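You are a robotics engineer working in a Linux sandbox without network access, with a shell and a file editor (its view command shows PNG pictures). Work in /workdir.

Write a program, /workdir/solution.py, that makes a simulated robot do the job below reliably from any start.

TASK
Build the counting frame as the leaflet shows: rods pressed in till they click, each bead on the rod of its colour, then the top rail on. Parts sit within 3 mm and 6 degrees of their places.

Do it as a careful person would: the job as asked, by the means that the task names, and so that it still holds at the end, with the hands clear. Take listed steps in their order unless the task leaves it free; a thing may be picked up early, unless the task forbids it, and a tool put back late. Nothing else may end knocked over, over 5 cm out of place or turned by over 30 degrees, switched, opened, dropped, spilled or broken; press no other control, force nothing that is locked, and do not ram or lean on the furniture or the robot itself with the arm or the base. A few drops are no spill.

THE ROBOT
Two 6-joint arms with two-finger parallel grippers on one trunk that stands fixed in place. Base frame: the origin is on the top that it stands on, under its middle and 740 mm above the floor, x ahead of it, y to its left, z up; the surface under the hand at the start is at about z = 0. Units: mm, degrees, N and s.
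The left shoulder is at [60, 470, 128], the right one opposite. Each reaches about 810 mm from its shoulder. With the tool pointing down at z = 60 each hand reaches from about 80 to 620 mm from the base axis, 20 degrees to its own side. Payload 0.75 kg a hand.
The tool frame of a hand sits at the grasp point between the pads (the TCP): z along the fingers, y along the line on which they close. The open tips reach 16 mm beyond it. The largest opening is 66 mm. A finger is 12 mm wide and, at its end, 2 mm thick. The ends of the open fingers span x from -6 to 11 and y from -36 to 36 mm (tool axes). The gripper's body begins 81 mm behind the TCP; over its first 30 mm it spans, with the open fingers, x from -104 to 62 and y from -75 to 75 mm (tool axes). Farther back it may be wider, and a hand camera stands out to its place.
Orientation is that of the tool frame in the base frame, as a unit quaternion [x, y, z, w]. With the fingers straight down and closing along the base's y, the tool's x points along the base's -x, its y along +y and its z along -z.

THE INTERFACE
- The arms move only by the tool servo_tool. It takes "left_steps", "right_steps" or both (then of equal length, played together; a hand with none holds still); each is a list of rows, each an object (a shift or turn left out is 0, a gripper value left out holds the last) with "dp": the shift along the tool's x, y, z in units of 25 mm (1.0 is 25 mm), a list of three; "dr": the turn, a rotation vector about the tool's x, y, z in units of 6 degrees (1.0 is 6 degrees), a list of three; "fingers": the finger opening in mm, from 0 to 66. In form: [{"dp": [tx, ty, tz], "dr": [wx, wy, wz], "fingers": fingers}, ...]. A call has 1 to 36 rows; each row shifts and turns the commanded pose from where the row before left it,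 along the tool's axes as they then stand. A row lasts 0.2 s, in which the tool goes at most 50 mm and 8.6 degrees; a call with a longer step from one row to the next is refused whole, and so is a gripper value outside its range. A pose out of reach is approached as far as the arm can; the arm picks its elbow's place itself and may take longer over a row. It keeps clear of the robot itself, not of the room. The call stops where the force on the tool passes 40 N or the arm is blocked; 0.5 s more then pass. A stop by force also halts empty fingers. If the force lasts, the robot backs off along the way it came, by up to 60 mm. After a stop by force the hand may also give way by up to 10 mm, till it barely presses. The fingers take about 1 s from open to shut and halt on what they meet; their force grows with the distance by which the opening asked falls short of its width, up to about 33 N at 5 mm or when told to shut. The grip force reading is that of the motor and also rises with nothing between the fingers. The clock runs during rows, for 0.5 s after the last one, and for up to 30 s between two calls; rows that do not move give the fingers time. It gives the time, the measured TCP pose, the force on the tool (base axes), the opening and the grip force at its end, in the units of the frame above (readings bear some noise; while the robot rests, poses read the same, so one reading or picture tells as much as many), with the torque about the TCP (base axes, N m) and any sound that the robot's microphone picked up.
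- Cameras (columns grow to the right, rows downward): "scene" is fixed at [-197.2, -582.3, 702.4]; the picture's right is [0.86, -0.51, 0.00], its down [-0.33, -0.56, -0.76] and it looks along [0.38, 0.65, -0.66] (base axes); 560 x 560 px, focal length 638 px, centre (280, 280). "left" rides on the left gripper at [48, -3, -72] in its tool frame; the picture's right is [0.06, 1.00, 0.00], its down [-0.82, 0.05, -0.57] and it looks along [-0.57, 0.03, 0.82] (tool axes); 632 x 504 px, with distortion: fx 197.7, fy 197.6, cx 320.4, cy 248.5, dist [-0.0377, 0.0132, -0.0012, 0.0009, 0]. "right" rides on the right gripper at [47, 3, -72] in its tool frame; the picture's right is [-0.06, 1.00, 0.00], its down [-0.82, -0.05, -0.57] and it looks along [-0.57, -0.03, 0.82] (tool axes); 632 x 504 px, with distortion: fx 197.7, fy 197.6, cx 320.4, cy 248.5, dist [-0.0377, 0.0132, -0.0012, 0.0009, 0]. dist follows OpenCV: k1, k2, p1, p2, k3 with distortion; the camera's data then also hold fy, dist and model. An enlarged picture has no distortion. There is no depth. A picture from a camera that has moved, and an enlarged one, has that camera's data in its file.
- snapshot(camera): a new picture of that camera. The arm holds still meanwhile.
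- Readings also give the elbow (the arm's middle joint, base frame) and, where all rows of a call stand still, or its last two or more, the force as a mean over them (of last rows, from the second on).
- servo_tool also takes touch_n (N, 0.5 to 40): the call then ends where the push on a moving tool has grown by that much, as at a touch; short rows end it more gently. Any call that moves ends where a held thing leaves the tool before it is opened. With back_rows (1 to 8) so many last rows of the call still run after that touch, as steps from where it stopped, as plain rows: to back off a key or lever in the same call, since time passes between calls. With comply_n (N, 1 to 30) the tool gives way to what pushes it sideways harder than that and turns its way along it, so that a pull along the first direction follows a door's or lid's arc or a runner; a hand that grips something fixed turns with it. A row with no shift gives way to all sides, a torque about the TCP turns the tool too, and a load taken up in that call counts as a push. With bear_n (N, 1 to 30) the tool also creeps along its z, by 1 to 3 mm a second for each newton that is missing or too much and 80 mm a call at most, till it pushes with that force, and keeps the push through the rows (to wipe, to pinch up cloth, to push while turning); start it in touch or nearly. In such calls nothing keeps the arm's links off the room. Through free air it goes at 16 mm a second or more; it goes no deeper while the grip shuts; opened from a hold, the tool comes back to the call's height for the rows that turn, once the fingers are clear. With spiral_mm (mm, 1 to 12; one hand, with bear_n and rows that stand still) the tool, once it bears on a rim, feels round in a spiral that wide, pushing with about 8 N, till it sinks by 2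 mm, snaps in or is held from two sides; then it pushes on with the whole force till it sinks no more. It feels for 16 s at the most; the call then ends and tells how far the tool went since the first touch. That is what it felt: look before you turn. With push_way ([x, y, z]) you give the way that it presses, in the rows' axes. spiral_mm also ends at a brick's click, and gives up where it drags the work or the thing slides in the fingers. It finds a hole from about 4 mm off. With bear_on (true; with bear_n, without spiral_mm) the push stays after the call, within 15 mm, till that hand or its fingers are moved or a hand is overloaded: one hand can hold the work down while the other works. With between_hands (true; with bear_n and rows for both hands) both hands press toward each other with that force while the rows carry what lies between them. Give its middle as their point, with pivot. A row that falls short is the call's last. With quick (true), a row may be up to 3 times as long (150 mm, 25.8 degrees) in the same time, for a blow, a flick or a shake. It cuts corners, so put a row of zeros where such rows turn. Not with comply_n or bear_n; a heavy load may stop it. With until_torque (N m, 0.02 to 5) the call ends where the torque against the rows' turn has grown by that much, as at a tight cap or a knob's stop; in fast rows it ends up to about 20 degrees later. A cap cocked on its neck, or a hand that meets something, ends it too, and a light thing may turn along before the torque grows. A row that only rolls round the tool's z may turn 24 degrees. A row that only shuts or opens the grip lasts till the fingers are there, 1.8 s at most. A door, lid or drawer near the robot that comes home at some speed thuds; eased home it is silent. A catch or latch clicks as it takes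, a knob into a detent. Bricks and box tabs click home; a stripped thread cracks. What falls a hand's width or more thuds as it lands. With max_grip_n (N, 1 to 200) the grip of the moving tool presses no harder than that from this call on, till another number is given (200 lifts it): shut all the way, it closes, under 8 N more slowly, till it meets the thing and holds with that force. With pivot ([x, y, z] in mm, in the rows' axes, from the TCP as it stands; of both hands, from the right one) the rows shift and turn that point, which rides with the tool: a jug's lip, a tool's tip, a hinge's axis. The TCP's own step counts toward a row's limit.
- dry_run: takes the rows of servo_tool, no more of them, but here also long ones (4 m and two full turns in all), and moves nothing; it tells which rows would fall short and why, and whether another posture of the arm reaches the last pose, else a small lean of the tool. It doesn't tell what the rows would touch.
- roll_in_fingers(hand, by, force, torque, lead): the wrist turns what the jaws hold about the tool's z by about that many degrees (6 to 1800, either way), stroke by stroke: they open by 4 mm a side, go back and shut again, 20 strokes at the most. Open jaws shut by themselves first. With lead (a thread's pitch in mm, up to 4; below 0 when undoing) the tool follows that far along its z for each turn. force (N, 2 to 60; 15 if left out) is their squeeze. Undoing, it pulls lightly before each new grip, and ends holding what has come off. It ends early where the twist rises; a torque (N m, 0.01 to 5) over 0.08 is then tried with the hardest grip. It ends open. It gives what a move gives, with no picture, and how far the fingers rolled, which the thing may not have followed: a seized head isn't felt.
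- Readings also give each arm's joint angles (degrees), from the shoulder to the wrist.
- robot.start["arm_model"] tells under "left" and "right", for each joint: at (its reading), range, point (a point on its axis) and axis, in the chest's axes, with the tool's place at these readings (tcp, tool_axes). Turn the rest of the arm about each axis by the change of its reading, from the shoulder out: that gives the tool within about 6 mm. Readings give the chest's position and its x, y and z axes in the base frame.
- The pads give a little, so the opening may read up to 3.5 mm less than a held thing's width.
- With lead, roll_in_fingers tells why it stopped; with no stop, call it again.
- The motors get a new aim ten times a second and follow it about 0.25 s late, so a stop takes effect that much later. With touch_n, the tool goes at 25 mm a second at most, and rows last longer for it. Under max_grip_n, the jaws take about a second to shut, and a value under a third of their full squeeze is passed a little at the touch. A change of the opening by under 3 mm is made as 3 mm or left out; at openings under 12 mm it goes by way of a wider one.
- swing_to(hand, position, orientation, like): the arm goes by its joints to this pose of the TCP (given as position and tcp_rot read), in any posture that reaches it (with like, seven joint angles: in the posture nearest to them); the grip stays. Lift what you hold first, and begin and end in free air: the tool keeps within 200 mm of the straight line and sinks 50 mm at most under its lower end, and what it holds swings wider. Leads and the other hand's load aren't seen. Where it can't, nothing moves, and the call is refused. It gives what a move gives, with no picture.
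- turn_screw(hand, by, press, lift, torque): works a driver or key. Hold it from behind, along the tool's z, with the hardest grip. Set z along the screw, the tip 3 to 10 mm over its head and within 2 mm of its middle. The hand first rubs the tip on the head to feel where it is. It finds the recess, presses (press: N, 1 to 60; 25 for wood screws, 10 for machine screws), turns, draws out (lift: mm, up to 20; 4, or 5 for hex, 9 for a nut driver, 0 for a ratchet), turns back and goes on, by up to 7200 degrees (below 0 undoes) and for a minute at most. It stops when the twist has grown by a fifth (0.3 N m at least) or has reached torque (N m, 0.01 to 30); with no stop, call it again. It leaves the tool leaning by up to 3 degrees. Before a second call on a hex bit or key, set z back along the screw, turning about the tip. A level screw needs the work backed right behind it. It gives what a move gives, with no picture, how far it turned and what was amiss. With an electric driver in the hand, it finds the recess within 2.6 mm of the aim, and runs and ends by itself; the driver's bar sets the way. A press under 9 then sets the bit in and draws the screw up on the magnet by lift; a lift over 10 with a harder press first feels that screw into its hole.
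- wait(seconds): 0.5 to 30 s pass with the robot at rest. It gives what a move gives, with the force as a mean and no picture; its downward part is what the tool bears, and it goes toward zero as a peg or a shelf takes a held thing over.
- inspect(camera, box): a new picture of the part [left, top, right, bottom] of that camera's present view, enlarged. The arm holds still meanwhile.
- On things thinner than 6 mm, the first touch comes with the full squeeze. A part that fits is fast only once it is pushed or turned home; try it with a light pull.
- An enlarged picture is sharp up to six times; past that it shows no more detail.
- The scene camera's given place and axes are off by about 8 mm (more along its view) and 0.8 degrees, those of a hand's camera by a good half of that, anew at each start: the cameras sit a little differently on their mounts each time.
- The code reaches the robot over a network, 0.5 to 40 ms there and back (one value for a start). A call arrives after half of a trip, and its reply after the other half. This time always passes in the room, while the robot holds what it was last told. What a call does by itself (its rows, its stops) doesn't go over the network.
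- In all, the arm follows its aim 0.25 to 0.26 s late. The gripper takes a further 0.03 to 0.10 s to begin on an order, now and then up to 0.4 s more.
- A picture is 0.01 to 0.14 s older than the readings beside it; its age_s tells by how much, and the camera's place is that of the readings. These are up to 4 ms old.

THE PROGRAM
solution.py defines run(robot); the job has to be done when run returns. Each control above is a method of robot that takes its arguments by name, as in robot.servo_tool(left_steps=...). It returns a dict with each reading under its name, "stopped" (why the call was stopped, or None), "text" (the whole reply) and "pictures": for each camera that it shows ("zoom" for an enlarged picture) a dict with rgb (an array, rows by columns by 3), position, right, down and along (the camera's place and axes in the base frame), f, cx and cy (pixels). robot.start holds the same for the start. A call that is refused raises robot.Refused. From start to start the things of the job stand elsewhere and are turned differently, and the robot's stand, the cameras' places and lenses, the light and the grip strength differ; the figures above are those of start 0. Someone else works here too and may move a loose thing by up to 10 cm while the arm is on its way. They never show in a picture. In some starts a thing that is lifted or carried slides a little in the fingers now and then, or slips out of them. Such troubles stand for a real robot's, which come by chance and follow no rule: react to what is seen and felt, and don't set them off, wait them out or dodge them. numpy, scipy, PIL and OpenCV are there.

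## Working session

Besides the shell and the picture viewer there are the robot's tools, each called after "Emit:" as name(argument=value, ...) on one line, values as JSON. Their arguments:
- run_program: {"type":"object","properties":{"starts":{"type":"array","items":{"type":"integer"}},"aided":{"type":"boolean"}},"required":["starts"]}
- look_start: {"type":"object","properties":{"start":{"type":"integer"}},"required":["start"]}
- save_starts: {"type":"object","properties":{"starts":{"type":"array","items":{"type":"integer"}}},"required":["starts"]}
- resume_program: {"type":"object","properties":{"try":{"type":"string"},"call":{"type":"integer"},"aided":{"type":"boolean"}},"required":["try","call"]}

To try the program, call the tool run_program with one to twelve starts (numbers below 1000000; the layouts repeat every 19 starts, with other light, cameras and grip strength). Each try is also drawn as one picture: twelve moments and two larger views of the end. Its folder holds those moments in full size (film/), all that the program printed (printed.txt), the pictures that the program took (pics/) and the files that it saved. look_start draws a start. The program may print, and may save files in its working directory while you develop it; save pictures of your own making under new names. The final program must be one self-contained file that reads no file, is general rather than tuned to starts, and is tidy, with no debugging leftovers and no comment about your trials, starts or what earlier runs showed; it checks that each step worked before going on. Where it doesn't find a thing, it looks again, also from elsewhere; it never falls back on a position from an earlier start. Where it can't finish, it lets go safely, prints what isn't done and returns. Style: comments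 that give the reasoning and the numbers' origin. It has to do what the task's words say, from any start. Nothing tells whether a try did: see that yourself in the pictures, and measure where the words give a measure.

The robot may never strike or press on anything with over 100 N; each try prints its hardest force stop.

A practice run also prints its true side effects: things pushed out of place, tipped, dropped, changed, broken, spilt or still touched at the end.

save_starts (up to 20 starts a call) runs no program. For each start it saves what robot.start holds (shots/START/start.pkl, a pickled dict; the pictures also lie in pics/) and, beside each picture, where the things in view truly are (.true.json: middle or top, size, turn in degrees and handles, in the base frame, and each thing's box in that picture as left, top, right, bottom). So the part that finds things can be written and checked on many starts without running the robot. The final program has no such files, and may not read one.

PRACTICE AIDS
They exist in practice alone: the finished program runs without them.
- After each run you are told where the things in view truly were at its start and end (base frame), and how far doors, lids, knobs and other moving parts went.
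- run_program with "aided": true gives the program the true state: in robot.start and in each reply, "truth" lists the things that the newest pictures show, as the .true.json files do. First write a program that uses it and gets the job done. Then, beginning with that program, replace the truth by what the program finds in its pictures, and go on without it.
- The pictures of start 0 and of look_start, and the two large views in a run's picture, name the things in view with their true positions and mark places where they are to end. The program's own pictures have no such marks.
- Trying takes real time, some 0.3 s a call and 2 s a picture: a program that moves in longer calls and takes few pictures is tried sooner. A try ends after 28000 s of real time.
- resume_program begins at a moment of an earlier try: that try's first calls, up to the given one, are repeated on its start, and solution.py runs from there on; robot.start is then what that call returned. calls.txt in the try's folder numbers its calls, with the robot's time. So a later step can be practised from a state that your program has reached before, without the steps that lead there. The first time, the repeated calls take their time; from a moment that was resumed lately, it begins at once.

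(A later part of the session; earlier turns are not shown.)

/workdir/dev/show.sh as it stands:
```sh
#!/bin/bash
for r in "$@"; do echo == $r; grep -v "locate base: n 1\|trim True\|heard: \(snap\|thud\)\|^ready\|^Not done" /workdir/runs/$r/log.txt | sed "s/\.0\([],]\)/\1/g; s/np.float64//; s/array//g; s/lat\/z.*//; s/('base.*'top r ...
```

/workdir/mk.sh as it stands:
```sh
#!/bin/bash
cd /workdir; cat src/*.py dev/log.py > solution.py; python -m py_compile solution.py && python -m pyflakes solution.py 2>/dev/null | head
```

Emit:
run_program(starts=[17,5,8])

```text
start 17: the program ran to its end; ended at 685 s after 642 calls; force stops 0; side effects: none; picture: runs/031_start17/film.png
truly, at the start (base frame, mm): counting frame base middle [252.0, -12.0, 14.0], turned -128.0 degrees; top rail middle [126.0, 239.0, 7.0], turned 73.0 degrees; bead middle [129.0, -199.0, 12.0], turned -99.0 degrees; bead middle [118.0, -254.0, 12.0], turned -99.0 degrees; bead middle [110.0, -309.0, 12.0], turned -99.0 degrees; bead middle [182.0, -205.0, 12.0], turned -99.0 degrees; bead middle [180.0, -261.0, 12.0], turned -99.0 degrees; bead middle [166.0, -321.0, 12.0], turned -99.0 degrees; bead middle [245.0, -215.0, 12.0], turned -99.0 degrees; bead middle [235.0, -274.0, 12.0], turned -99.0 degrees; bead middle [225.0, -329.0, 12.0], turned -99.0 degrees; rod middle [332.0, 253.0, 69.0], turned -50.0 degrees; rod middle [365.0, 215.0, 69.0], turned -50.0 degrees; rod middle [397.0, 177.0, 69.0], turned -50.0 degrees; rod block middle [365.0, 215.0, 14.0], turned -50.0 degrees; leaflet middle [592.0, 75.0, 133.0], turned -98.0 degrees
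truly, at the end (base frame, mm): counting frame base middle [253.0, -11.0, 14.0], turned -128.0 degrees; top rail middle [126.0, 239.0, 7.0], turned 73.0 degrees; bead middle [129.0, -199.0, 12.0], turned -99.0 degrees; bead middle [118.0, -254.0, 12.0], turned -99.0 degrees; bead middle [110.0, -309.0, 12.0], turned -99.0 degrees; bead middle [182.0, -205.0, 12.0], turned -99.0 degrees; bead middle [180.0, -261.0, 12.0], turned -99.0 degrees; bead middle [166.0, -321.0, 12.0], turned -99.0 degrees; bead middle [245.0, -215.0, 12.0], turned -99.0 degrees; bead middle [235.0, -274.0, 12.0], turned -99.0 degrees; bead middle [225.0, -329.0, 12.0], turned -99.0 degrees; rod middle [253.0, -11.0, 70.0], turned 138.0 degrees; rod middle [291.0, 38.0, 70.0], turned -74.0 degrees; rod middle [215.0, -60.0, 70.0], turned -78.0 degrees; bead tray middle [176.0, -263.0, 6.0], turned -99.0 degrees; rod block middle [364.0, 217.0, 14.0], turned -49.0 degrees
DROP rod [397. 177. 120.]
Looking again: the rod slipped out of the fingers.
DROP rod [330. 253. 151.]
Looking again: the rod slipped out of the fingers.
DROP rod [129.  -2. 152.]
Looking again: the rod slipped out of the fingers.
The counting frame is built.

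start 5: the program ran to its end; ended at 685 s after 610 calls; force stops 1, the hardest at 50 N; side effects: none; picture: runs/031_start5/film.png
truly, at the start (base frame, mm): counting frame base middle [244.0, 7.0, 14.0], turned -163.0 degrees; top rail middle [316.0, 139.0, 7.0], turned -162.0 degrees; bead middle [206.0, -164.0, 12.0], turned -124.0 degrees; bead middle [172.0, -209.0, 12.0], turned -124.0 degrees; bead middle [142.0, -255.0, 12.0], turned -124.0 degrees; bead middle [252.0, -192.0, 12.0], turned -124.0 degrees; bead middle [225.0, -241.0, 12.0], turned -124.0 degrees; bead middle [187.0, -290.0, 12.0], turned -124.0 degrees; bead middle [304.0, -227.0, 12.0], turned -124.0 degrees; bead middle [270.0, -277.0, 12.0], turned -124.0 degrees; bead middle [238.0, -322.0, 12.0], turned -124.0 degrees; rod middle [391.0, 347.0, 69.0], turned -120.0 degrees; rod middle [366.0, 304.0, 69.0], turned -120.0 degrees; rod middle [341.0, 261.0, 69.0], turned -120.0 degrees; bead tray middle [221.0, -242.0, 6.0], turned -124.0 degrees; leaflet middle [617.0, 59.0, 133.0], turned -88.0 degrees
truly, at the end (base frame, mm): counting frame base middle [241.0, 17.0, 14.0], turned -158.0 degrees; top rail middle [316.0, 139.0, 7.0], turned -162.0 degrees; bead middle [206.0, -164.0, 12.0], turned -124.0 degrees; bead middle [172.0, -209.0, 12.0], turned -124.0 degrees; bead middle [142.0, -255.0, 12.0], turned -124.0 degrees; bead middle [252.0, -192.0, 12.0], turned -124.0 degrees; bead middle [225.0, -241.0, 12.0], turned -124.0 degrees; bead middle [187.0, -290.0, 12.0], turned -124.0 degrees; bead middle [304.0, -227.0, 12.0], turned -124.0 degrees; bead middle [270.0, -277.0, 12.0], turned -124.0 degrees; bead middle [238.0, -322.0, 12.0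], turned -124.0 degrees; rod middle [51.0, 97.0, 5.0], turned 165.0 degrees; rod middle [72.0, 95.0, 5.0], turned 173.0 degrees; rod middle [298.0, 40.0, 70.0], turned -57.0 degrees; rod block middle [364.0, 305.0, 14.0], turned -121.0 degrees; bead tray middle [221.0, -242.0, 6.0], turned -124.0 degrees
DROP rod [315.  31. 150.]
Looking again: the rod slipped out of the fingers.
Looking again: the rod at the red dot has twisted in the fingers.
Looking again: the left hand was stopped on its way.
Looking again: no rod at the red dot is to be found.
Looking again: no rod at the red dot is to be found.
Not done: rod at the red dot, rod at the blue dot, rod at the yellow dot, red bead at the red dot, red bead at the red dot, red bead at the red dot, blue bead at the blue dot, blue bead at the blue dot, yellow bead at the yellow dot, yellow bead at the yellow dot, yellow bead at the yellow dot, yellow bead at the yellow dot, top rail.

start 8: the program ran to its end; ended at 1152 s after 998 calls; force stops 0; side effects: none; picture: runs/031_start8/film.png
truly, at the start (base frame, mm): counting frame base middle [274.0, 33.0, 14.0], turned -33.0 degrees; top rail middle [106.0, 235.0, 7.0], turned -150.0 degrees; bead middle [94.0, -225.0, 12.0], turned -79.0 degrees; bead middle [102.0, -281.0, 12.0], turned -79.0 degrees; bead middle [114.0, -335.0, 12.0], turned -79.0 degrees; bead middle [146.0, -212.0, 12.0], turned -79.0 degrees; bead middle [163.0, -266.0, 12.0], turned -79.0 degrees; bead middle [170.0, -327.0, 12.0], turned -79.0 degrees; bead middle [209.0, -200.0, 12.0], turned -79.0 degrees; bead middle [220.0, -260.0, 12.0], turned -79.0 degrees; bead middle [228.0, -314.0, 12.0], turned -79.0 degrees; rod middle [351.0, 332.0, 69.0], turned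 -109.0 degrees; rod middle [335.0, 285.0, 69.0], turned -109.0 degrees; rod middle [319.0, 238.0, 69.0], turned -109.0 degrees; leaflet middle [534.0, -5.0, 133.0], turned -83.0 degrees; rod block middle [335.0, 285.0, 14.0], turned -109.0 degrees
truly, at the end (base frame, mm): counting frame base middle [274.0, 32.0, 14.0], turned -33.0 degrees; top rail middle [106.0, 235.0, 7.0], turned -150.0 degrees; bead middle [94.0, -225.0, 12.0], turned -79.0 degrees; bead middle [102.0, -281.0, 12.0], turned -79.0 degrees; bead middle [114.0, -335.0, 12.0], turned -79.0 degrees; bead middle [146.0, -212.0, 12.0], turned -79.0 degrees; bead middle [163.0, -266.0, 12.0], turned -79.0 degrees; bead middle [170.0, -327.0, 12.0], turned -79.0 degrees; bead middle [209.0, -200.0, 12.0], turned -79.0 degrees; bead middle [220.0, -260.0, 12.0], turned -79.0 degrees; bead middle [228.0, -314.0, 12.0], turned -79.0 degrees; rod middle [274.0, 32.0, 70.0], turned -141.0 degrees; rod middle [222.0, 66.0, 70.0], turned -82.0 degrees; rod middle [394.0, 207.0, 18.0], turned 89.0 degrees; rod block middle [334.0, 286.0, 14.0], turned -109.0 degrees; bead tray middle [160.0, -269.0, 6.0], turned -79.0 degrees
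DROP rod [320. 237. 122.]
Looking again: the rod slipped out of the fingers.
DROP rod [353. 332. 153.]
Looking again: the rod slipped out of the fingers.
Looking again: the rod isn't where it was.
Looking again: no rod at the yellow dot is to be found.
Looking again: no rod at the yellow dot is to be found.
Looking again: no rod at the yellow dot is to be found.
Looking again: no rod at the yellow dot is to be found.
Looking again: no rod at the yellow dot is to be found.
Not done: rod at the yellow dot, red bead at the red dot, red bead at the red dot, red bead at the red dot, blue bead at the blue dot, blue bead at the blue dot, yellow bead at the yellow dot, yellow bead at the yellow dot, yellow bead at the yellow dot, yellow bead at the yellow dot, top rail.
```

```bash
cd /workdir && ./mk.sh; dev/show.sh 031_start17 031_start5 031_start8
```

```text
== 031_start17
survey: [, ('rod', [397, 174, 7]), ('rod', [365, 212, 7]), ('rod', [333, 250, 7]), ]
STEP rod at the red dot t 116.7
  pick rod left lean 0 at [397.12 173.69   7.  ] [41. 21. 86. -1. 74. -0.]
   [24] locate rod: sup 0.98 d [-0.49 -0.19  0.19] [-0.06  0.13  0.  ]
DROP rod [397. 177. 120.]
Looking again: the rod slipped out of the fingers.
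   [39] askew rod [350. 136.  26.] [0.71 0.61 0.35] ((0.99), ([341.5, 131. ,  19.6]), ([-0.75, -0.59, -0.3 ]))
survey: [, ('rod', [365, 213, 7]), ('rod', [332, 251, 7]), ('rod', [388, 168, 39])]
STEP rod at the red dot t 255.1
  pick rod left lean 0 at [364.73 212.53   7.  ] [40. 12. 99. -1. 69. -1.]
   [40] locate rod: sup 1.00 d [-0.4  -0.31  0.1 ] [-0.02  0.16 -0.  ]
   [43] grip: sup 0.93 d [-0.55 -0.28  0.16] [ 0.07 -0.22  0.  ] tip [-0.23 -0.18  0.16] w 8.5 g 32.5
   lower -0.4 click False F [-2.9  5.9  1. ] 
   lower 5.4 click True F [-1.  -2.3 15.6] 
   [45] locate rod: sup 0.98 d [-0.23 -0.35  0.17] [-0.1   0.05 -0.  ]
STEP rod at the blue dot t 292.2
  pick rod left lean 0 at [332.41 250.68   7.  ] [ 39.   4. 111.  -1.  66.  -3.]
   [46] locate rod: sup 0.93 d [-0.59 -0.27  0.04] [-0.01 -0.05  0.  ]
DROP rod [330. 253. 151.]
Looking again: the rod slipped out of the fingers.
   [61] askew rod [342. 133.  18.] [0.77 0.59 0.23] ((0.98), ([341.2, 132. ,  19.7]), ([-0.75, -0.6 , -0.27]))
   [62] askew rod [333. 267.  38.] [-0.84 -0.54  0.1 ] ((0.88), ([334.2, 269.5,  32.5]), ([ 0.84,  0.55, -0.01]))
survey: [, ('rod', [388, 169, 36]), ('rod', [282, 235, 33])]
STEP rod at the blue dot t 416.7
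  pick rod left lean 40 at [282.39 235.44  33.35] [13. 31. 98. 33. 92. 38.]
   [64] locate rod: sup 1.00 d [ 1.19  0.24 -0.29] [ 0.37 -0.13 -0.  ]
   [67] grip: sup 0.95 d [ 0.12 -0.13  0.56] [-0.03 -2.33 -0.  ] tip [ 3.45 -0.17  0.63] w 8.6 g 33.1
   lower -2.2 click False F [-1.8  8.2  0.6] 
   lower 5.3 click True F [ 1.5 -4.2 16.1] 
   [69] locate rod: sup 1.00 d [-0.23 -1.03  0.4 ] [-0.15 -0.03 -0.  ]
STEP rod at the yellow dot t 466.4
  pick rod left lean 60 at [387.84 169.24  36.34] [ 68.  33.  93. -46.  76. 130.]
   [71] locate rod: sup 0.65 d [-0.58 -0.4   0.  ] [-0.03 -0.68 -0.  ]
   [73] grip: sup 0.69 d [ 1.22 -0.13 -1.4 ] [-0.23 -0.84 -0.  ] tip [ 2.42 -0.46 -1.39] w 8.6 g 32.7
   lower 1.5 click False F [-1.2  2.7  9.7] 
  pick rod right lean 0 at [130.   0.   0.] [81. 27. 79.  0. 76.  7.]
   [75] locate rod: sup 0.98 d [-0.85 -0.02  0.19] [-0.1  -0.01  0.  ]
DROP rod [129.  -2. 152.]
Looking again: the rod slipped out of the fingers.
   [90] askew rod [132.   1.  74.] [-0.03 -0.07  1.  ] ((0.94), ([133.5,  -0. ,  63.3]), ([-0.01, -0.  ,  1.  ]))
survey: [, ('rod', [134, 0, 1])]
STEP rod at the yellow dot t 635.5
  pick rod right lean 0 at [134.     0.11   1.28] [81. 27. 78. -0. 76.  0.]
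   [92] locate rod: sup 1.00 d [-1.93  1.64 -0.09] [ 0.31  0.1  -0.  ]
   [95] grip: sup 0.93 d [ 0.61  0.09 -0.78] [ 0.19 -0.23  0.  ] tip [ 0.94  0.35 -0.78] w 8.6 g 32.7
   lower -0.5 click False F [-2.5 -6.   0.7] 
   lower 5.8 click True F [ 0.2 -1.7 17.6] 
   [97] locate rod: sup 1.00 d [0.36 0.04 0.21] [ 0.12 -0.14  0.  ]
The counting frame is built.
== 031_start5
survey: [, ('rod', [350, 267, 7]), ('rod', [375, 311, 7]), ('rod', [399, 354, 7]), ]
STEP rod at the red dot t 119.3
  pick rod left lean 0 at [350.2  266.83   7.  ] [ 35.   4. 110.   3.  67. -66.]
   [24] locate rod: sup 1.00 d [-0.12 -0.23  0.16] [-0.02 -0.26  0.  ]
DROP rod [315.  31. 150.]
Looking again: the rod slipped out of the fingers.
survey: [, ('rod', [373, 311, 7]), ('rod', [399, 354, 7]), ]
STEP rod at the red dot t 229.3
  pick rod left lean 0 at [398.63 354.31   7.  ] [ 19.   4. 110.   3.  68.  67.]
   [39] locate rod: sup 0.95 d [ 0.15 -0.07 -0.06] [-0.04  0.12 -0.  ]
   [42] grip: sup 0.68 d [-3.86  0.06 -4.39] [-0.05  2.39 -0.  ] tip [-7.29 -0.01 -4.32] w 8.7 g 22.9
   lower 18.3 click True F [-2.3  4.1 -2.2] 
   [45] grip: NONE
   [47] grip: NONE
   lower 5.7 click True F [ 0.1 -3.   5.8] 
Looking again: the rod at the red dot has twisted in the fingers.
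   [62] askew rod [ 67. 100.   8.] [0.27 0.96 0.  ] ((0.79), ([ 66.2, 101.9,  -6.3]), ([-0.25, -0.96,  0.16]))
   [63] askew rod [315.  37.  77.] [-0.09  0.15  0.98] None
   [64] askew rod [ 77. 141.   7.] [0.29 0.96 0.05] ((0.68), ([ 74.5, 128.6,  -6.3]), ([0.25, 0.97, 0.05]))
   [65] askew rod [200.  28.  44.] [0.94 0.29 0.19] None
survey: [, ('rod', [373, 311, 7]), ('rod', [81, 161, -16])]
STEP rod at the red dot t 424.0
  pick rod left lean 0 at [373.02 311.36   7.  ] [ 27.   3. 111.   3.  67.   0.]
   [66] locate rod: sup 0.90 d [-0.1   0.18  0.13] [-0.11 -0.11 -0.  ]
   [69] grip: sup 0.57 d [ 0.8   0.37 -1.46] [-0.91  2.98  0.  ] tip [-3.46 -0.93 -1.34] w 8.7 g 23.0
   !! send ['do', 'mount', 'thread', 'shift', 'follow'] False stopped in row 7 (left hand): the force on the tool passed its limit at 50 N (the readings are from after th
Looking again: the left hand was stopped on its way.
   [71] grip: NONE
   lower 0.5 click False F [-0.9  4.7  2.4] 
   [86] askew rod [314.  33.  67.] [ 0.07 -0.17 -0.98] None
   [87] askew rod [-101.   57.   54.] [-0.5  -0.31 -0.81] None
survey: [, ]
STEP rod at the red dot t 565.3
Looking again: no rod at the red dot is to be found.
   [102] askew rod [315.  33.  67.] [ 0.08 -0.18 -0.98] None
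   [103] askew rod [-98. -72.  54.] [-0.56  0.23 -0.8 ] None
survey: [, ]
STEP rod at the red dot t 680.2
Looking again: no rod at the red dot is to be found.
== 031_start8
survey: [, ('rod', [322, 235, 7]), ('rod', [338, 283, 7]), ('rod', [355, 330, 7]), ]
STEP rod at the red dot t 123.4
  pick rod left lean 0 at [321.81 235.3    7.  ] [ 42.   4. 111.  -1.  66. -46.]
   [24] locate rod: sup 0.98 d [-0.75 -0.15  0.58] [-0.02  0.52  0.  ]
DROP rod [320. 237. 122.]
Looking again: the rod slipped out of the fingers.
   [39] askew rod [392. 207.  22.] [ 0.95 -0.08 -0.29] None
   [40] askew rod [354. 206.  51.] [-0.64  0.07  0.77] None
   [41] askew rod [375. 208.  25.] [-0.99  0.09  0.08] ((0.78), ([379.5, 204.7,  24.6]), ([-0.97,  0.06,  0.23]))
survey: [, ('rod', [338, 283, 7]), ('rod', [355, 330, 7]), ('rod', [440, 201, 10])]
STEP rod at the red dot t 279.7
  pick rod left lean 0 at [338.15 282.94   7.  ] [ 34.   1. 115.  -1.  66. -54.]
   [42] locate rod: sup 0.98 d [-0.68  0.09  0.64] [0.05 0.46 0.  ]
   [45] grip: sup 0.94 d [-0.16 -0.27  0.62] [ 0.   -0.74 -0.  ] tip [ 0.9  -0.27  0.63] w 8.6 g 23.9
   lower 0.1 click False F [-3.6  6.1  1.3] 
   lower 4.4 click True F [-1.2  2.8 16.1] 
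   [47] locate rod: sup 0.93 d [-0.27  0.18  0.13] [ 0.22 -0.02 -0.  ]
STEP rod at the blue dot t 323.2
  pick rod left lean 0 at [355.01 330.01   7.  ] [ 25.  -1. 116.  -1.  65.  -3.]
   [48] locate rod: sup 1.00 d [-0.63  0.    0.31] [0.13 0.09 0.  ]
DROP rod [353. 332. 153.]
Looking again: the rod slipped out of the fingers.
   [63] askew rod [320. 279.  37.] [ 0.48  0.87 -0.12] ((0.81), ([326. , 280.1,  27.2]), ([-0.51, -0.86,  0.05]))
   [64] askew rod [314. 264.  36.] [-0.44 -0.9   0.  ] ((0.76), ([320.1, 270.4,  28.1]), ([-0.51, -0.86,  0.04]))
survey: [, ('rod', [354, 331, 7]), ('rod', [352, 324, 25])]
STEP rod at the blue dot t 446.5
  pick rod left lean 0 at [353.74 330.74   7.  ] [ 25.  -1. 117.  -1.  65.  -3.]
Looking again: the rod isn't where it was.
   [80] askew rod [327. 286.  40.] [0.51 0.86 0.  ] ((0.92), ([328.1, 285.5,  31.2]), ([-0.51, -0.86,  0.02]))
   [81] askew rod [396. 203.  22.] [ 0.96 -0.02 -0.29] None
   [82] askew rod [ 563. -660.   72.] [ 0.42 -0.56 -0.71] None
survey: [, ('rod', [360, 339, 30])]
STEP rod at the blue dot t 572.9
  pick rod left lean 50 at [359.62 338.84  29.76] [ 65.  13. 121. -44.  68. -23.]
   [84] locate rod: sup 0.85 d [-1.7   0.09 -0.67] [ 0.11  0.62 -0.  ]
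   [86] grip: sup 0.91 d [-1.62  1.41  0.73] [-0.52  1.78  0.  ] tip [-4.17  0.67  0.77] w 8.6 g 23.6
   lower 0.3 click False F [ 0.7 -4.4  7.2] 
  pick rod left lean 0 at [130.   0.   0.] [82. 26. 79. -1. 76. -7.]
   [88] locate rod: sup 0.98 d [2.82 2.08 0.17] [ 0.16  0.24 -0.  ]
   [91] grip: sup 0.94 d [-0.97 -0.25 -0.24] [ 0.32  0.14 -0.  ] tip [-1.18  0.2  -0.24] w 8.6 g 24.1
   lower -3.1 click False F [-4.5  6.1  0.3] 
   lower 4.8 click True F [ 4.5 -8.7 18.4] 
   [93] locate rod: sup 0.93 d [0.04 0.02 0.03] [ 0.18 -0.04 -0.  ]
STEP rod at the yellow dot t 649.3
Looking again: no rod at the yellow dot is to be found.
   [108] askew rod [395. 205.  20.] [ 0.96 -0.06 -0.26] None
   [109] askew rod [ 558. -650.   77.] [ 0.43 -0.58 -0.69] None
   [110] askew rod [ 565. -662.   62.] [-0.3   0.5   0.81] None
survey: [, ]
STEP rod at the yellow dot t 771.0
Looking again: no rod at the yellow dot is to be found.
   [125] askew rod [394. 204.  22.] [ 0.96 -0.06 -0.29] None
   [126] askew rod [ 560. -658.   73.] [-0.44  0.53  0.73] None
   [127] askew rod [ 571. -668.   61.] [-0.32  0.51  0.8 ] None
survey: [, ]
STEP rod at the yellow dot t 897.7
Looking again: no rod at the yellow dot is to be found.
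   [142] askew rod [395. 205.  20.] [ 0.96 -0.08 -0.26] None
   [143] askew rod [ 566. -667.   67.] [ 0.4  -0.57 -0.72] None
survey: [, ]
STEP rod at the yellow dot t 1022.0
Looking again: no rod at the yellow dot is to be found.
   [158] askew rod [394. 204.  22.] [ 0.95 -0.07 -0.29] None
   [159] askew rod [ 553. -645.   81.] [ 0.44 -0.58 -0.69] None
   [160] askew rod [ 562. -652.   68.] [ 0.33 -0.53 -0.78] None
survey: [, ]
STEP rod at the yellow dot t 1147.9
Looking again: no rod at the yellow dot is to be found.
```

```bash
cd /workdir; ls; wc -l src/*.py; cat mk.sh; cat src/00*.py src/10_geom.py src/20_arm.py
```

```text
__pycache__
dev
mk.sh
mont.py
pics
runs
shots
solution.py
src
start0
v
  100 src/10_geom.py
  266 src/20_arm.py
  225 src/30_vision.py
  196 src/40_parts.py
  106 src/45_find.py
   61 src/50_room.py
  232 src/60_hand.py
   74 src/70_calibrate.py
  118 src/75_plan.py
  407 src/80_job.py
 1785 total
#!/bin/bash
cd /workdir; cat src/*.py dev/log.py > solution.py; python -m py_compile solution.py && python -m pyflakes solution.py 2>/dev/null | head
from contextlib import contextmanager
from itertools import islice, permutations, product

import cv2
import numpy as np
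from scipy.ndimage import gaussian_filter1d
from scipy.optimize import least_squares
from scipy.spatial.transform import Rotation

# ------------------------------------------------------------------ geometry
# Lengths are in mm and angles in degrees; a pose is a 4 x 4 matrix.

UP = np.array([0.0, 0.0, 1.0])


def pose(rot=None, pos=(0, 0, 0)):
    rot = np.eye(3) if rot is None else np.asarray(rot)
    pos = np.asarray(pos, float)
    out = np.zeros(np.broadcast_shapes(rot.shape[:-2], pos.shape[:-1]) + (4, 4))
    out[..., :3, :3], out[..., :3, 3], out[..., 3, 3] = rot, pos, 1
    return out


def inv(m):
    return np.linalg.inv(m)


def apply(m, points):
    return np.asarray(points, float) @ m[:3, :3].T + m[:3, 3]


def turn(vec):
    """Rotation matrix (or a stack of them) of a rotation vector."""
    return Rotation.from_rotvec(vec, degrees=True).as_matrix()


def turn_of(rot):
    return Rotation.from_matrix(rot).as_rotvec(degrees=True)


def nudge(x):
    """Pose of a small shift x[:3] and turn x[3:]."""
    return pose(turn(x[3:]), x[:3])


def flat(x, y, yaw, z=0.0):
    """Pose of a thing that stands level."""
    return pose(turn(UP * yaw), (x, y, z))


def shifted(m, by):
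    return pose(pos=by) @ m


def yaw_of(m):
    return np.degrees(np.arctan2(m[1, 0], m[0, 0]))


def unit(v):
    return v / (np.linalg.norm(v, axis=-1, keepdims=True) + 1e-12)


def wrap(angle):
    return (angle + 180) % 360 - 180


def angle_about(axis, u, v):
    """Signed turn about axis that takes u to v."""
    along = (u @ axis) * (v @ axis)
    return np.degrees(np.arctan2(np.cross(u, v) @ axis, np.sum(u * v, -1) - along))


def angle_between(u, v):
    return np.degrees(np.arccos(np.clip(np.sum(unit(u) * unit(v), -1), -1, 1)))


def pointing(axis):
    """Axes with x along this one and y level."""
    side = unit(np.cross(UP, axis) + (0, 1e-6, 0))
    return np.array([axis, side, np.cross(axis, side)]).T


def downward(heading, lean=0.0):
    """Tool axes with the fingers down and the camera looking toward heading;
    with lean, the fingers point that far toward heading as well."""
    return turn(UP * heading) @ turn([0, -lean, 0]) @ np.diag([-1.0, 1.0, -1.0])


def between(a, b, step=25.0, swing=7.0):
    """Poses along the straight way from a (left out) to b."""
    vec = turn_of(a[:3, :3].T @ b[:3, :3])
    way = b[:3, 3] - a[:3, 3]
    count = int(max(np.linalg.norm(way) / step, np.linalg.norm(vec) / swing)) + 1
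    share = np.arange(1, count + 1)[:, None] / count
    return pose(a[:3, :3] @ turn(share * vec), a[:3, 3] + share * way)


class Trouble(Exception):
    """A step did not work; the caller may look again and retry."""


# ------------------------------------------------------------------ the arms

JOINTS = [0, 1, 3, 4, 5, 6]   # the third of the seven readings has no range
STIFFNESS = np.array([800, 4600, 4000, 1500, 1500, 200])   # N mm per degree, measured by pressing


class Chain:
    """Kinematics of one arm, from robot.start["arm_model"]."""

    def __init__(self, start, side):
        model = start["arm_model"][side]
        chest = pose(Rotation.from_matrix(np.array(start["chest axes"]).T).as_matrix(),
                     start["chest position"])
        self.at = np.array(model["at"])[JOINTS]
        self.limits = np.array(model["range"])[JOINTS]
        self.points = apply(chest, np.array(model["point"])[JOINTS])
        self.axes = unit(np.array(model["axis"])[JOINTS] @ chest[:3, :3].T)
        self.home = chest @ pose(Rotation.from_matrix(np.array(model["tool_axes"]).T).as_matrix(),
                                 model["tcp"])
        self.shoulder = self.points[1]

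    def spin(self, joint, angle):
        return turn(np.multiply.outer(angle - self.at[joint], self.axes[joint]))

    def forward(self, q):
        m = np.eye(4)
        for j, point in enumerate(self.points):
            rot = self.spin(j, np.asarray(q)[..., j])
            m = m @ pose(rot, point - rot @ point)
        return m @ self.home

    def forearm(self, q):
        """Points from the elbow to the wrist, for a stack of joint angles."""
        shoulder, elbow, wrist = self.points[[1, 2, 4]]
        upper = self.spin(0, q[:, 0]) @ self.spin(1, q[:, 1])
        along = upper @ self.spin(2, q[:, 2]) @ (wrist - elbow)
        return (shoulder + upper @ (elbow - shoulder))[:, None] + np.linspace(0, 1, 9)[:, None] * along[:, None]

    def inverse(self, tool):
        """Joint angles for a pose or a stack of poses, elbow up and wrist bent
        down as at the start. The three wrist axes meet in one point, so that
        point fixes the first three joints. Out of reach, the elbow comes out
        straight, which in_range refuses."""
        tools = tool.reshape(-1, 4, 4)
        shoulder, elbow, wrist = self.points[[1, 2, 4]]
        upper, fore = np.linalg.norm(elbow - shoulder), np.linalg.norm(wrist - elbow)
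        goal = (tools @ np.append(apply(inv(self.home), wrist), 1))[:, :3] - shoulder

        def inner_angle(span):
            return np.degrees(np.arccos(np.clip(
                (upper ** 2 + fore ** 2 - span ** 2) / (2 * upper * fore), -1, 1)))

        q = np.tile(self.at, (len(tools), 1))
        q[:, 0] += angle_about(self.axes[0], wrist - shoulder, goal)
        q[:, 2] += inner_angle(np.linalg.norm(wrist - shoulder)) - inner_angle(np.linalg.norm(goal, axis=1))
        folded = elbow - shoulder + self.spin(2, q[:, 2]) @ (wrist - elbow)
        q[:, 1] += angle_about(self.axes[1], folded, np.einsum("nji,nj->ni", self.spin(0, q[:, 0]), goal))
        arm = self.spin(0, q[:, 0]) @ self.spin(1, q[:, 1]) @ self.spin(2, q[:, 2])
        rest = arm.transpose(0, 2, 1) @ tools[:, :3, :3]
        home_x, _, home_z = self.home[:3, :3].T
        q[:, 3] += angle_about(self.axes[3], home_z, rest[:, :, 2])
        q[:, 4] += angle_between(wrist - elbow, rest[:, :, 2]) - angle_between(wrist - elbow, home_z)
        rest = (self.spin(3, q[:, 3]) @ self.spin(4, q[:, 4])).transpose(0, 2, 1) @ rest
        q[:, 5] += angle_about(self.axes[5], home_x, rest[:, :, 0])
        return wrap(q).reshape(tool.shape[:-2] + (6,))

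    def in_range(self, q, spare=0):
        """The joints keep 3 degrees, their play, from their ends, and elbow and
        wrist stay bent, away from their singular postures. Plans keep some degrees spare."""
        inside = np.all((q > self.limits[:, 0] + 3 + spare) & (q < self.limits[:, 1] - 3 - spare), -1)
        return inside & (q[..., 2] > 18 + 1.5 * spare) & (q[..., 4] > 10 + 2 * spare)

    def jacobian(self, q, point=(0, 0, 0)):
        """Shift of a point of the tool and turn of the tool per degree of each joint."""
        now, moved = self.forward(q), self.forward(q + 0.01 * np.eye(6))
        shift = (moved @ np.append(point, 1))[:, :3] - apply(now, point)
        return np.hstack([shift, turn_of(moved[:, :3, :3] @ now[:3, :3].T)]).T / 0.01


class Arm:
    """One arm: its readings, its true pose, and moves that allow for its play."""

    def __init__(self, robot, side):
        self.robot, self.side = robot, side
        self.sign = 1 if side == "left" else -1
        self.chain = Chain(robot.start, side)
        self.zero = np.zeros(6)       # true minus read joint angles, set by calibrate
        self.stand = np.eye(4)        # how far the arm's foot is from its drawn place, likewise
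        self.clicked = False          # set by any click that is heard
        self.pressing = 0.0           # the force that the last lowering ended with
        self.read(robot.start)
        camera = robot.start["pictures"][side]
        axes = Rotation.from_matrix(np.array([camera[k] for k in ("right", "down", "along")]).T)
        self.mount = inv(self.chain.home) @ pose(axes.as_matrix(), camera["position"])
        self.command, self.in_step = self.q.copy(), False

    def read(self, reply):
        """Joint readings come in steps of 0.1 degrees, which is 0.9 mm at the
        hand; the TCP reading (0.1 mm) refines them."""
        self.reply = reply
        q = np.array(reply[self.side + "_joint angles"])[JOINTS]
        now = self.chain.forward(q)
        rot = Rotation.from_quat(reply[self.side + "_tcp_rot"]).as_matrix()
        miss = np.r_[reply[self.side + "_position"] - now[:3, 3], turn_of(rot @ now[:3, :3].T)]
        weight = 1 / np.array([0.1, 0.1, 0.1, 0.05, 0.05, 0.05])
        system = np.vstack([self.chain.jacobian(q) * weight[:, None], np.eye(6) / 0.04])
        self.q = q + np.linalg.lstsq(system, np.r_[miss * weight, np.zeros(6)], rcond=None)[0]
        self.width = reply[self.side + "_width"]
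        self.force = np.array(reply[self.side + "_contact_force"])
        self.clicked |= any(sound in line for line in reply.get("text", "").splitlines()
                            for sound in ("snap", "click") if line.startswith("heard"))

    def tool_at(self, q):
        return self.stand @ self.chain.forward(q + self.zero)

    @property
    def tool(self):
        return self.tool_at(self.q)

    def joints_for(self, tool):
        return self.chain.inverse(inv(self.stand) @ tool) - self.zero

    def reaches(self, tool):
        return self.chain.in_range(self.joints_for(tool), 4)

    def rows(self, commands, step=45, swing=8.4):
        """Joint commands as rows, one row each unless it would be too long."""
        last, rows = self.chain.forward(self.command), []
        for goal in self.chain.forward(np.array(commands)):
            for nxt in between(last, goal, step, swing):
                change = inv(last) @ nxt
                rows.append({"dp": (change[:3, 3] / 25).tolist(),
                             "dr": (turn_of(change[:3, :3]) / 6).tolist()})
                last = nxt
        return rows

    def allows(self, path):
        """Whether the robot, which keeps clear of its own body, would go through these joint angles."""
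        chosen = np.unique(np.linspace(0, len(path) - 1, 30).round().astype(int))
        rows = self.rows(path[chosen], step=1000, swing=180)
        return "short" not in self.robot.dry_run(**{self.side + "_steps": rows})["text"]

    def send(self, commands, fingers=None, rest=0, **options):
        """Play joint commands. Gives whether they were played to their end."""
        rows = self.rows(commands)
        if fingers is not None:
            rows[0]["fingers"] = float(fingers)
        rows += [{}] * rest
        for first in range(0, len(rows), 36):
            reply = self.robot.servo_tool(**{self.side + "_steps": rows[first:first + 36]}, **options)
            self.read(reply)
            if reply["stopped"] or "out of reach" in reply["text"]:
                # The robot has put its command back to about where the tool is.
                self.command, self.in_step = self.q.copy(), False
                return False
        self.command = np.array(commands[-1])
        return True

    def lag(self, q):
        """How far friction keeps each joint behind its command while its angle
        falls (row 0) or grows (row 1). The shoulder also sags, the more the
        farther out the elbow and the hand are."""
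        shoulder, elbow = self.chain.points[1:3]
        outward = self.chain.spin(0, q[0]) @ np.cross(self.chain.axes[1], UP)
        upper = self.chain.spin(0, q[0]) @ self.chain.spin(1, q[1]) @ (elbow - shoulder)
        load = (0.85 * upper + 1.3 * (self.chain.forward(q)[:3, 3] - shoulder)) @ outward / 100
        return np.array([[-0.15, -0.6 - 0.22 * load, -0.72, -0.17, -0.2, -0.15],
                         [0.15, 0.4 - 0.085 * load, -0.03, 0.1, 0.2, 0.15]])

    def get_in_step(self):
        """Rows are relative to a command that is never read out, and its tally
        here drifts; swing_to sets it outright. Midway in the play, nothing moves."""
        self.command = self.q + self.lag(self.q).mean(0)
        goal = self.chain.forward(self.command)
        self.read(self.robot.swing_to(hand=self.side, position=goal[:3, 3].tolist(),
                                      orientation=Rotation.from_matrix(goal[:3, :3]).as_quat().tolist()))
        self.in_step = True

    def follow(self, path, **options):
        """Go through joint angles, each joint commanded ahead by its lag. A
        joint that is already in place keeps its command and so stays put."""
        reached, command, commands = self.q, self.command, []
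        for q in path:
            moves = np.abs(q - reached) > 0.06
            command = np.where(moves, q + np.where(q > reached, *self.lag(q)[::-1]), command)
            reached = np.where(moves, q, reached)
            commands.append(command)
        return self.send(commands, **options)

    def fine_joints(self, goal, point):
        """Waist (sideways), shoulder (height) and wrist (in and out) make the fine moves.
        The elbow has more play; it stands in where a leaning wrist no longer moves in and out."""
        ways = unit(self.chain.jacobian(self.joints_for(goal) + self.zero, point)[:3].T)
        return [0, 1, 4 if abs(np.linalg.det(ways[[0, 1, 4]])) > 0.35 else 2]

    def trim(self, goal, point=(0, 0, 0), within=0.5, high=1.2):
        """Bring a point of the tool to where the goal pose puts it. A joint that slips
        comes to rest about a mm off at random, so each is asked again only while it is off."""
        fine = self.fine_joints(goal, point)
        for n in range(16):
            miss = apply(goal, point) - apply(self.tool, point)
            levers = self.chain.jacobian(self.q + self.zero, point)[:3, fine]
            change = np.linalg.solve(levers, miss)
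            # The shoulder's share is let be while the height is good, so the others make up for it.
            if abs(miss[2]) < high:
                change = np.insert(np.linalg.solve(levers[:2, [0, 2]], miss[:2]), 1, 0)
            off = np.abs(change) * np.linalg.norm(levers, axis=0) > within * (1 + n / 16)
            if not off.any():
                return True
            way = np.sign(change)
            asked = self.q[fine] + change + np.where(way > 0, *self.lag(self.q)[::-1, fine])
            # One that hasn't answered yet is asked a little harder.
            asked = way * np.maximum(way * asked, way * self.command[fine] + 0.07)
            command = self.q + self.lag(self.q).mean(0)   # midway in their play, the others don't creep
            command[fine] = np.where(off, asked, command[fine])
            if not self.send([command]):
                break
        return False

    def lifted(self, goal, point, height):
        """The pose from which lower() arrives at the goal: a point of the tool
        straight above its place there, all but the fine joints already as they will be."""
        q, fine = self.joints_for(goal), self.fine_joints(goal, point)
        for _ in range(3):
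            miss = apply(goal, point) + UP * height - apply(self.tool_at(q), point)
            q[fine] += np.linalg.solve(self.chain.jacobian(q + self.zero, point)[:3, fine], miss)
        return self.tool_at(q)

    def lower(self, goal, point, force, short=0.0):
        """Lower a point of the tool in short steps to where the goal pose puts it
        (or that far short of it), but end at a click or when it presses with this force.
        Gives the height that is lacking.

        The force reading carries too much friction to tell a light touch; how far
        the shoulder stays behind tells it better. The other joints are commanded
        ahead by what that force bends them, so that the push is straight."""
        target, asked, self.pressing = apply(goal, point) + UP * short, self.q[1], 0.0
        fine = self.fine_joints(goal, point)
        for _ in range(40):
            miss = target - apply(self.tool, point)
            if miss[2] > -0.7 or self.clicked or self.pressing > force:
                break
            levers = self.chain.jacobian(self.q + self.zero, point)[:3]
            bend = -levers[2] * np.degrees(1) / STIFFNESS   # degrees per N
            step = max(0.3, 3 * bend[1])
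            miss[2] = max(miss[2], step * levers[2, 1])
            change = np.zeros(6)
            change[fine] = np.linalg.solve(levers[:, fine], miss)
            lag = self.lag(self.q)
            off = np.abs(change) * np.linalg.norm(levers, axis=0) > 0.7
            command = self.q + np.where(off, change + np.where(change > 0, *lag[::-1]), lag.mean(0))
            command += max(0.0, self.pressing) * bend
            asked += step
            command[1] = asked + lag[1, 1]
            went = self.send([command])
            self.pressing = (asked - self.q[1]) / bend[1] if went else np.inf
        return (apply(self.tool, point) - target)[2]

    def relax(self):
        """Stop pressing, without moving."""
        self.send([self.q + self.lag(self.q).mean(0)])

    def grip(self, opening, rest=1, **options):
        return self.send([self.command], fingers=opening, rest=rest, **options)
cat: 'src/00*.py': No such file or directory
```

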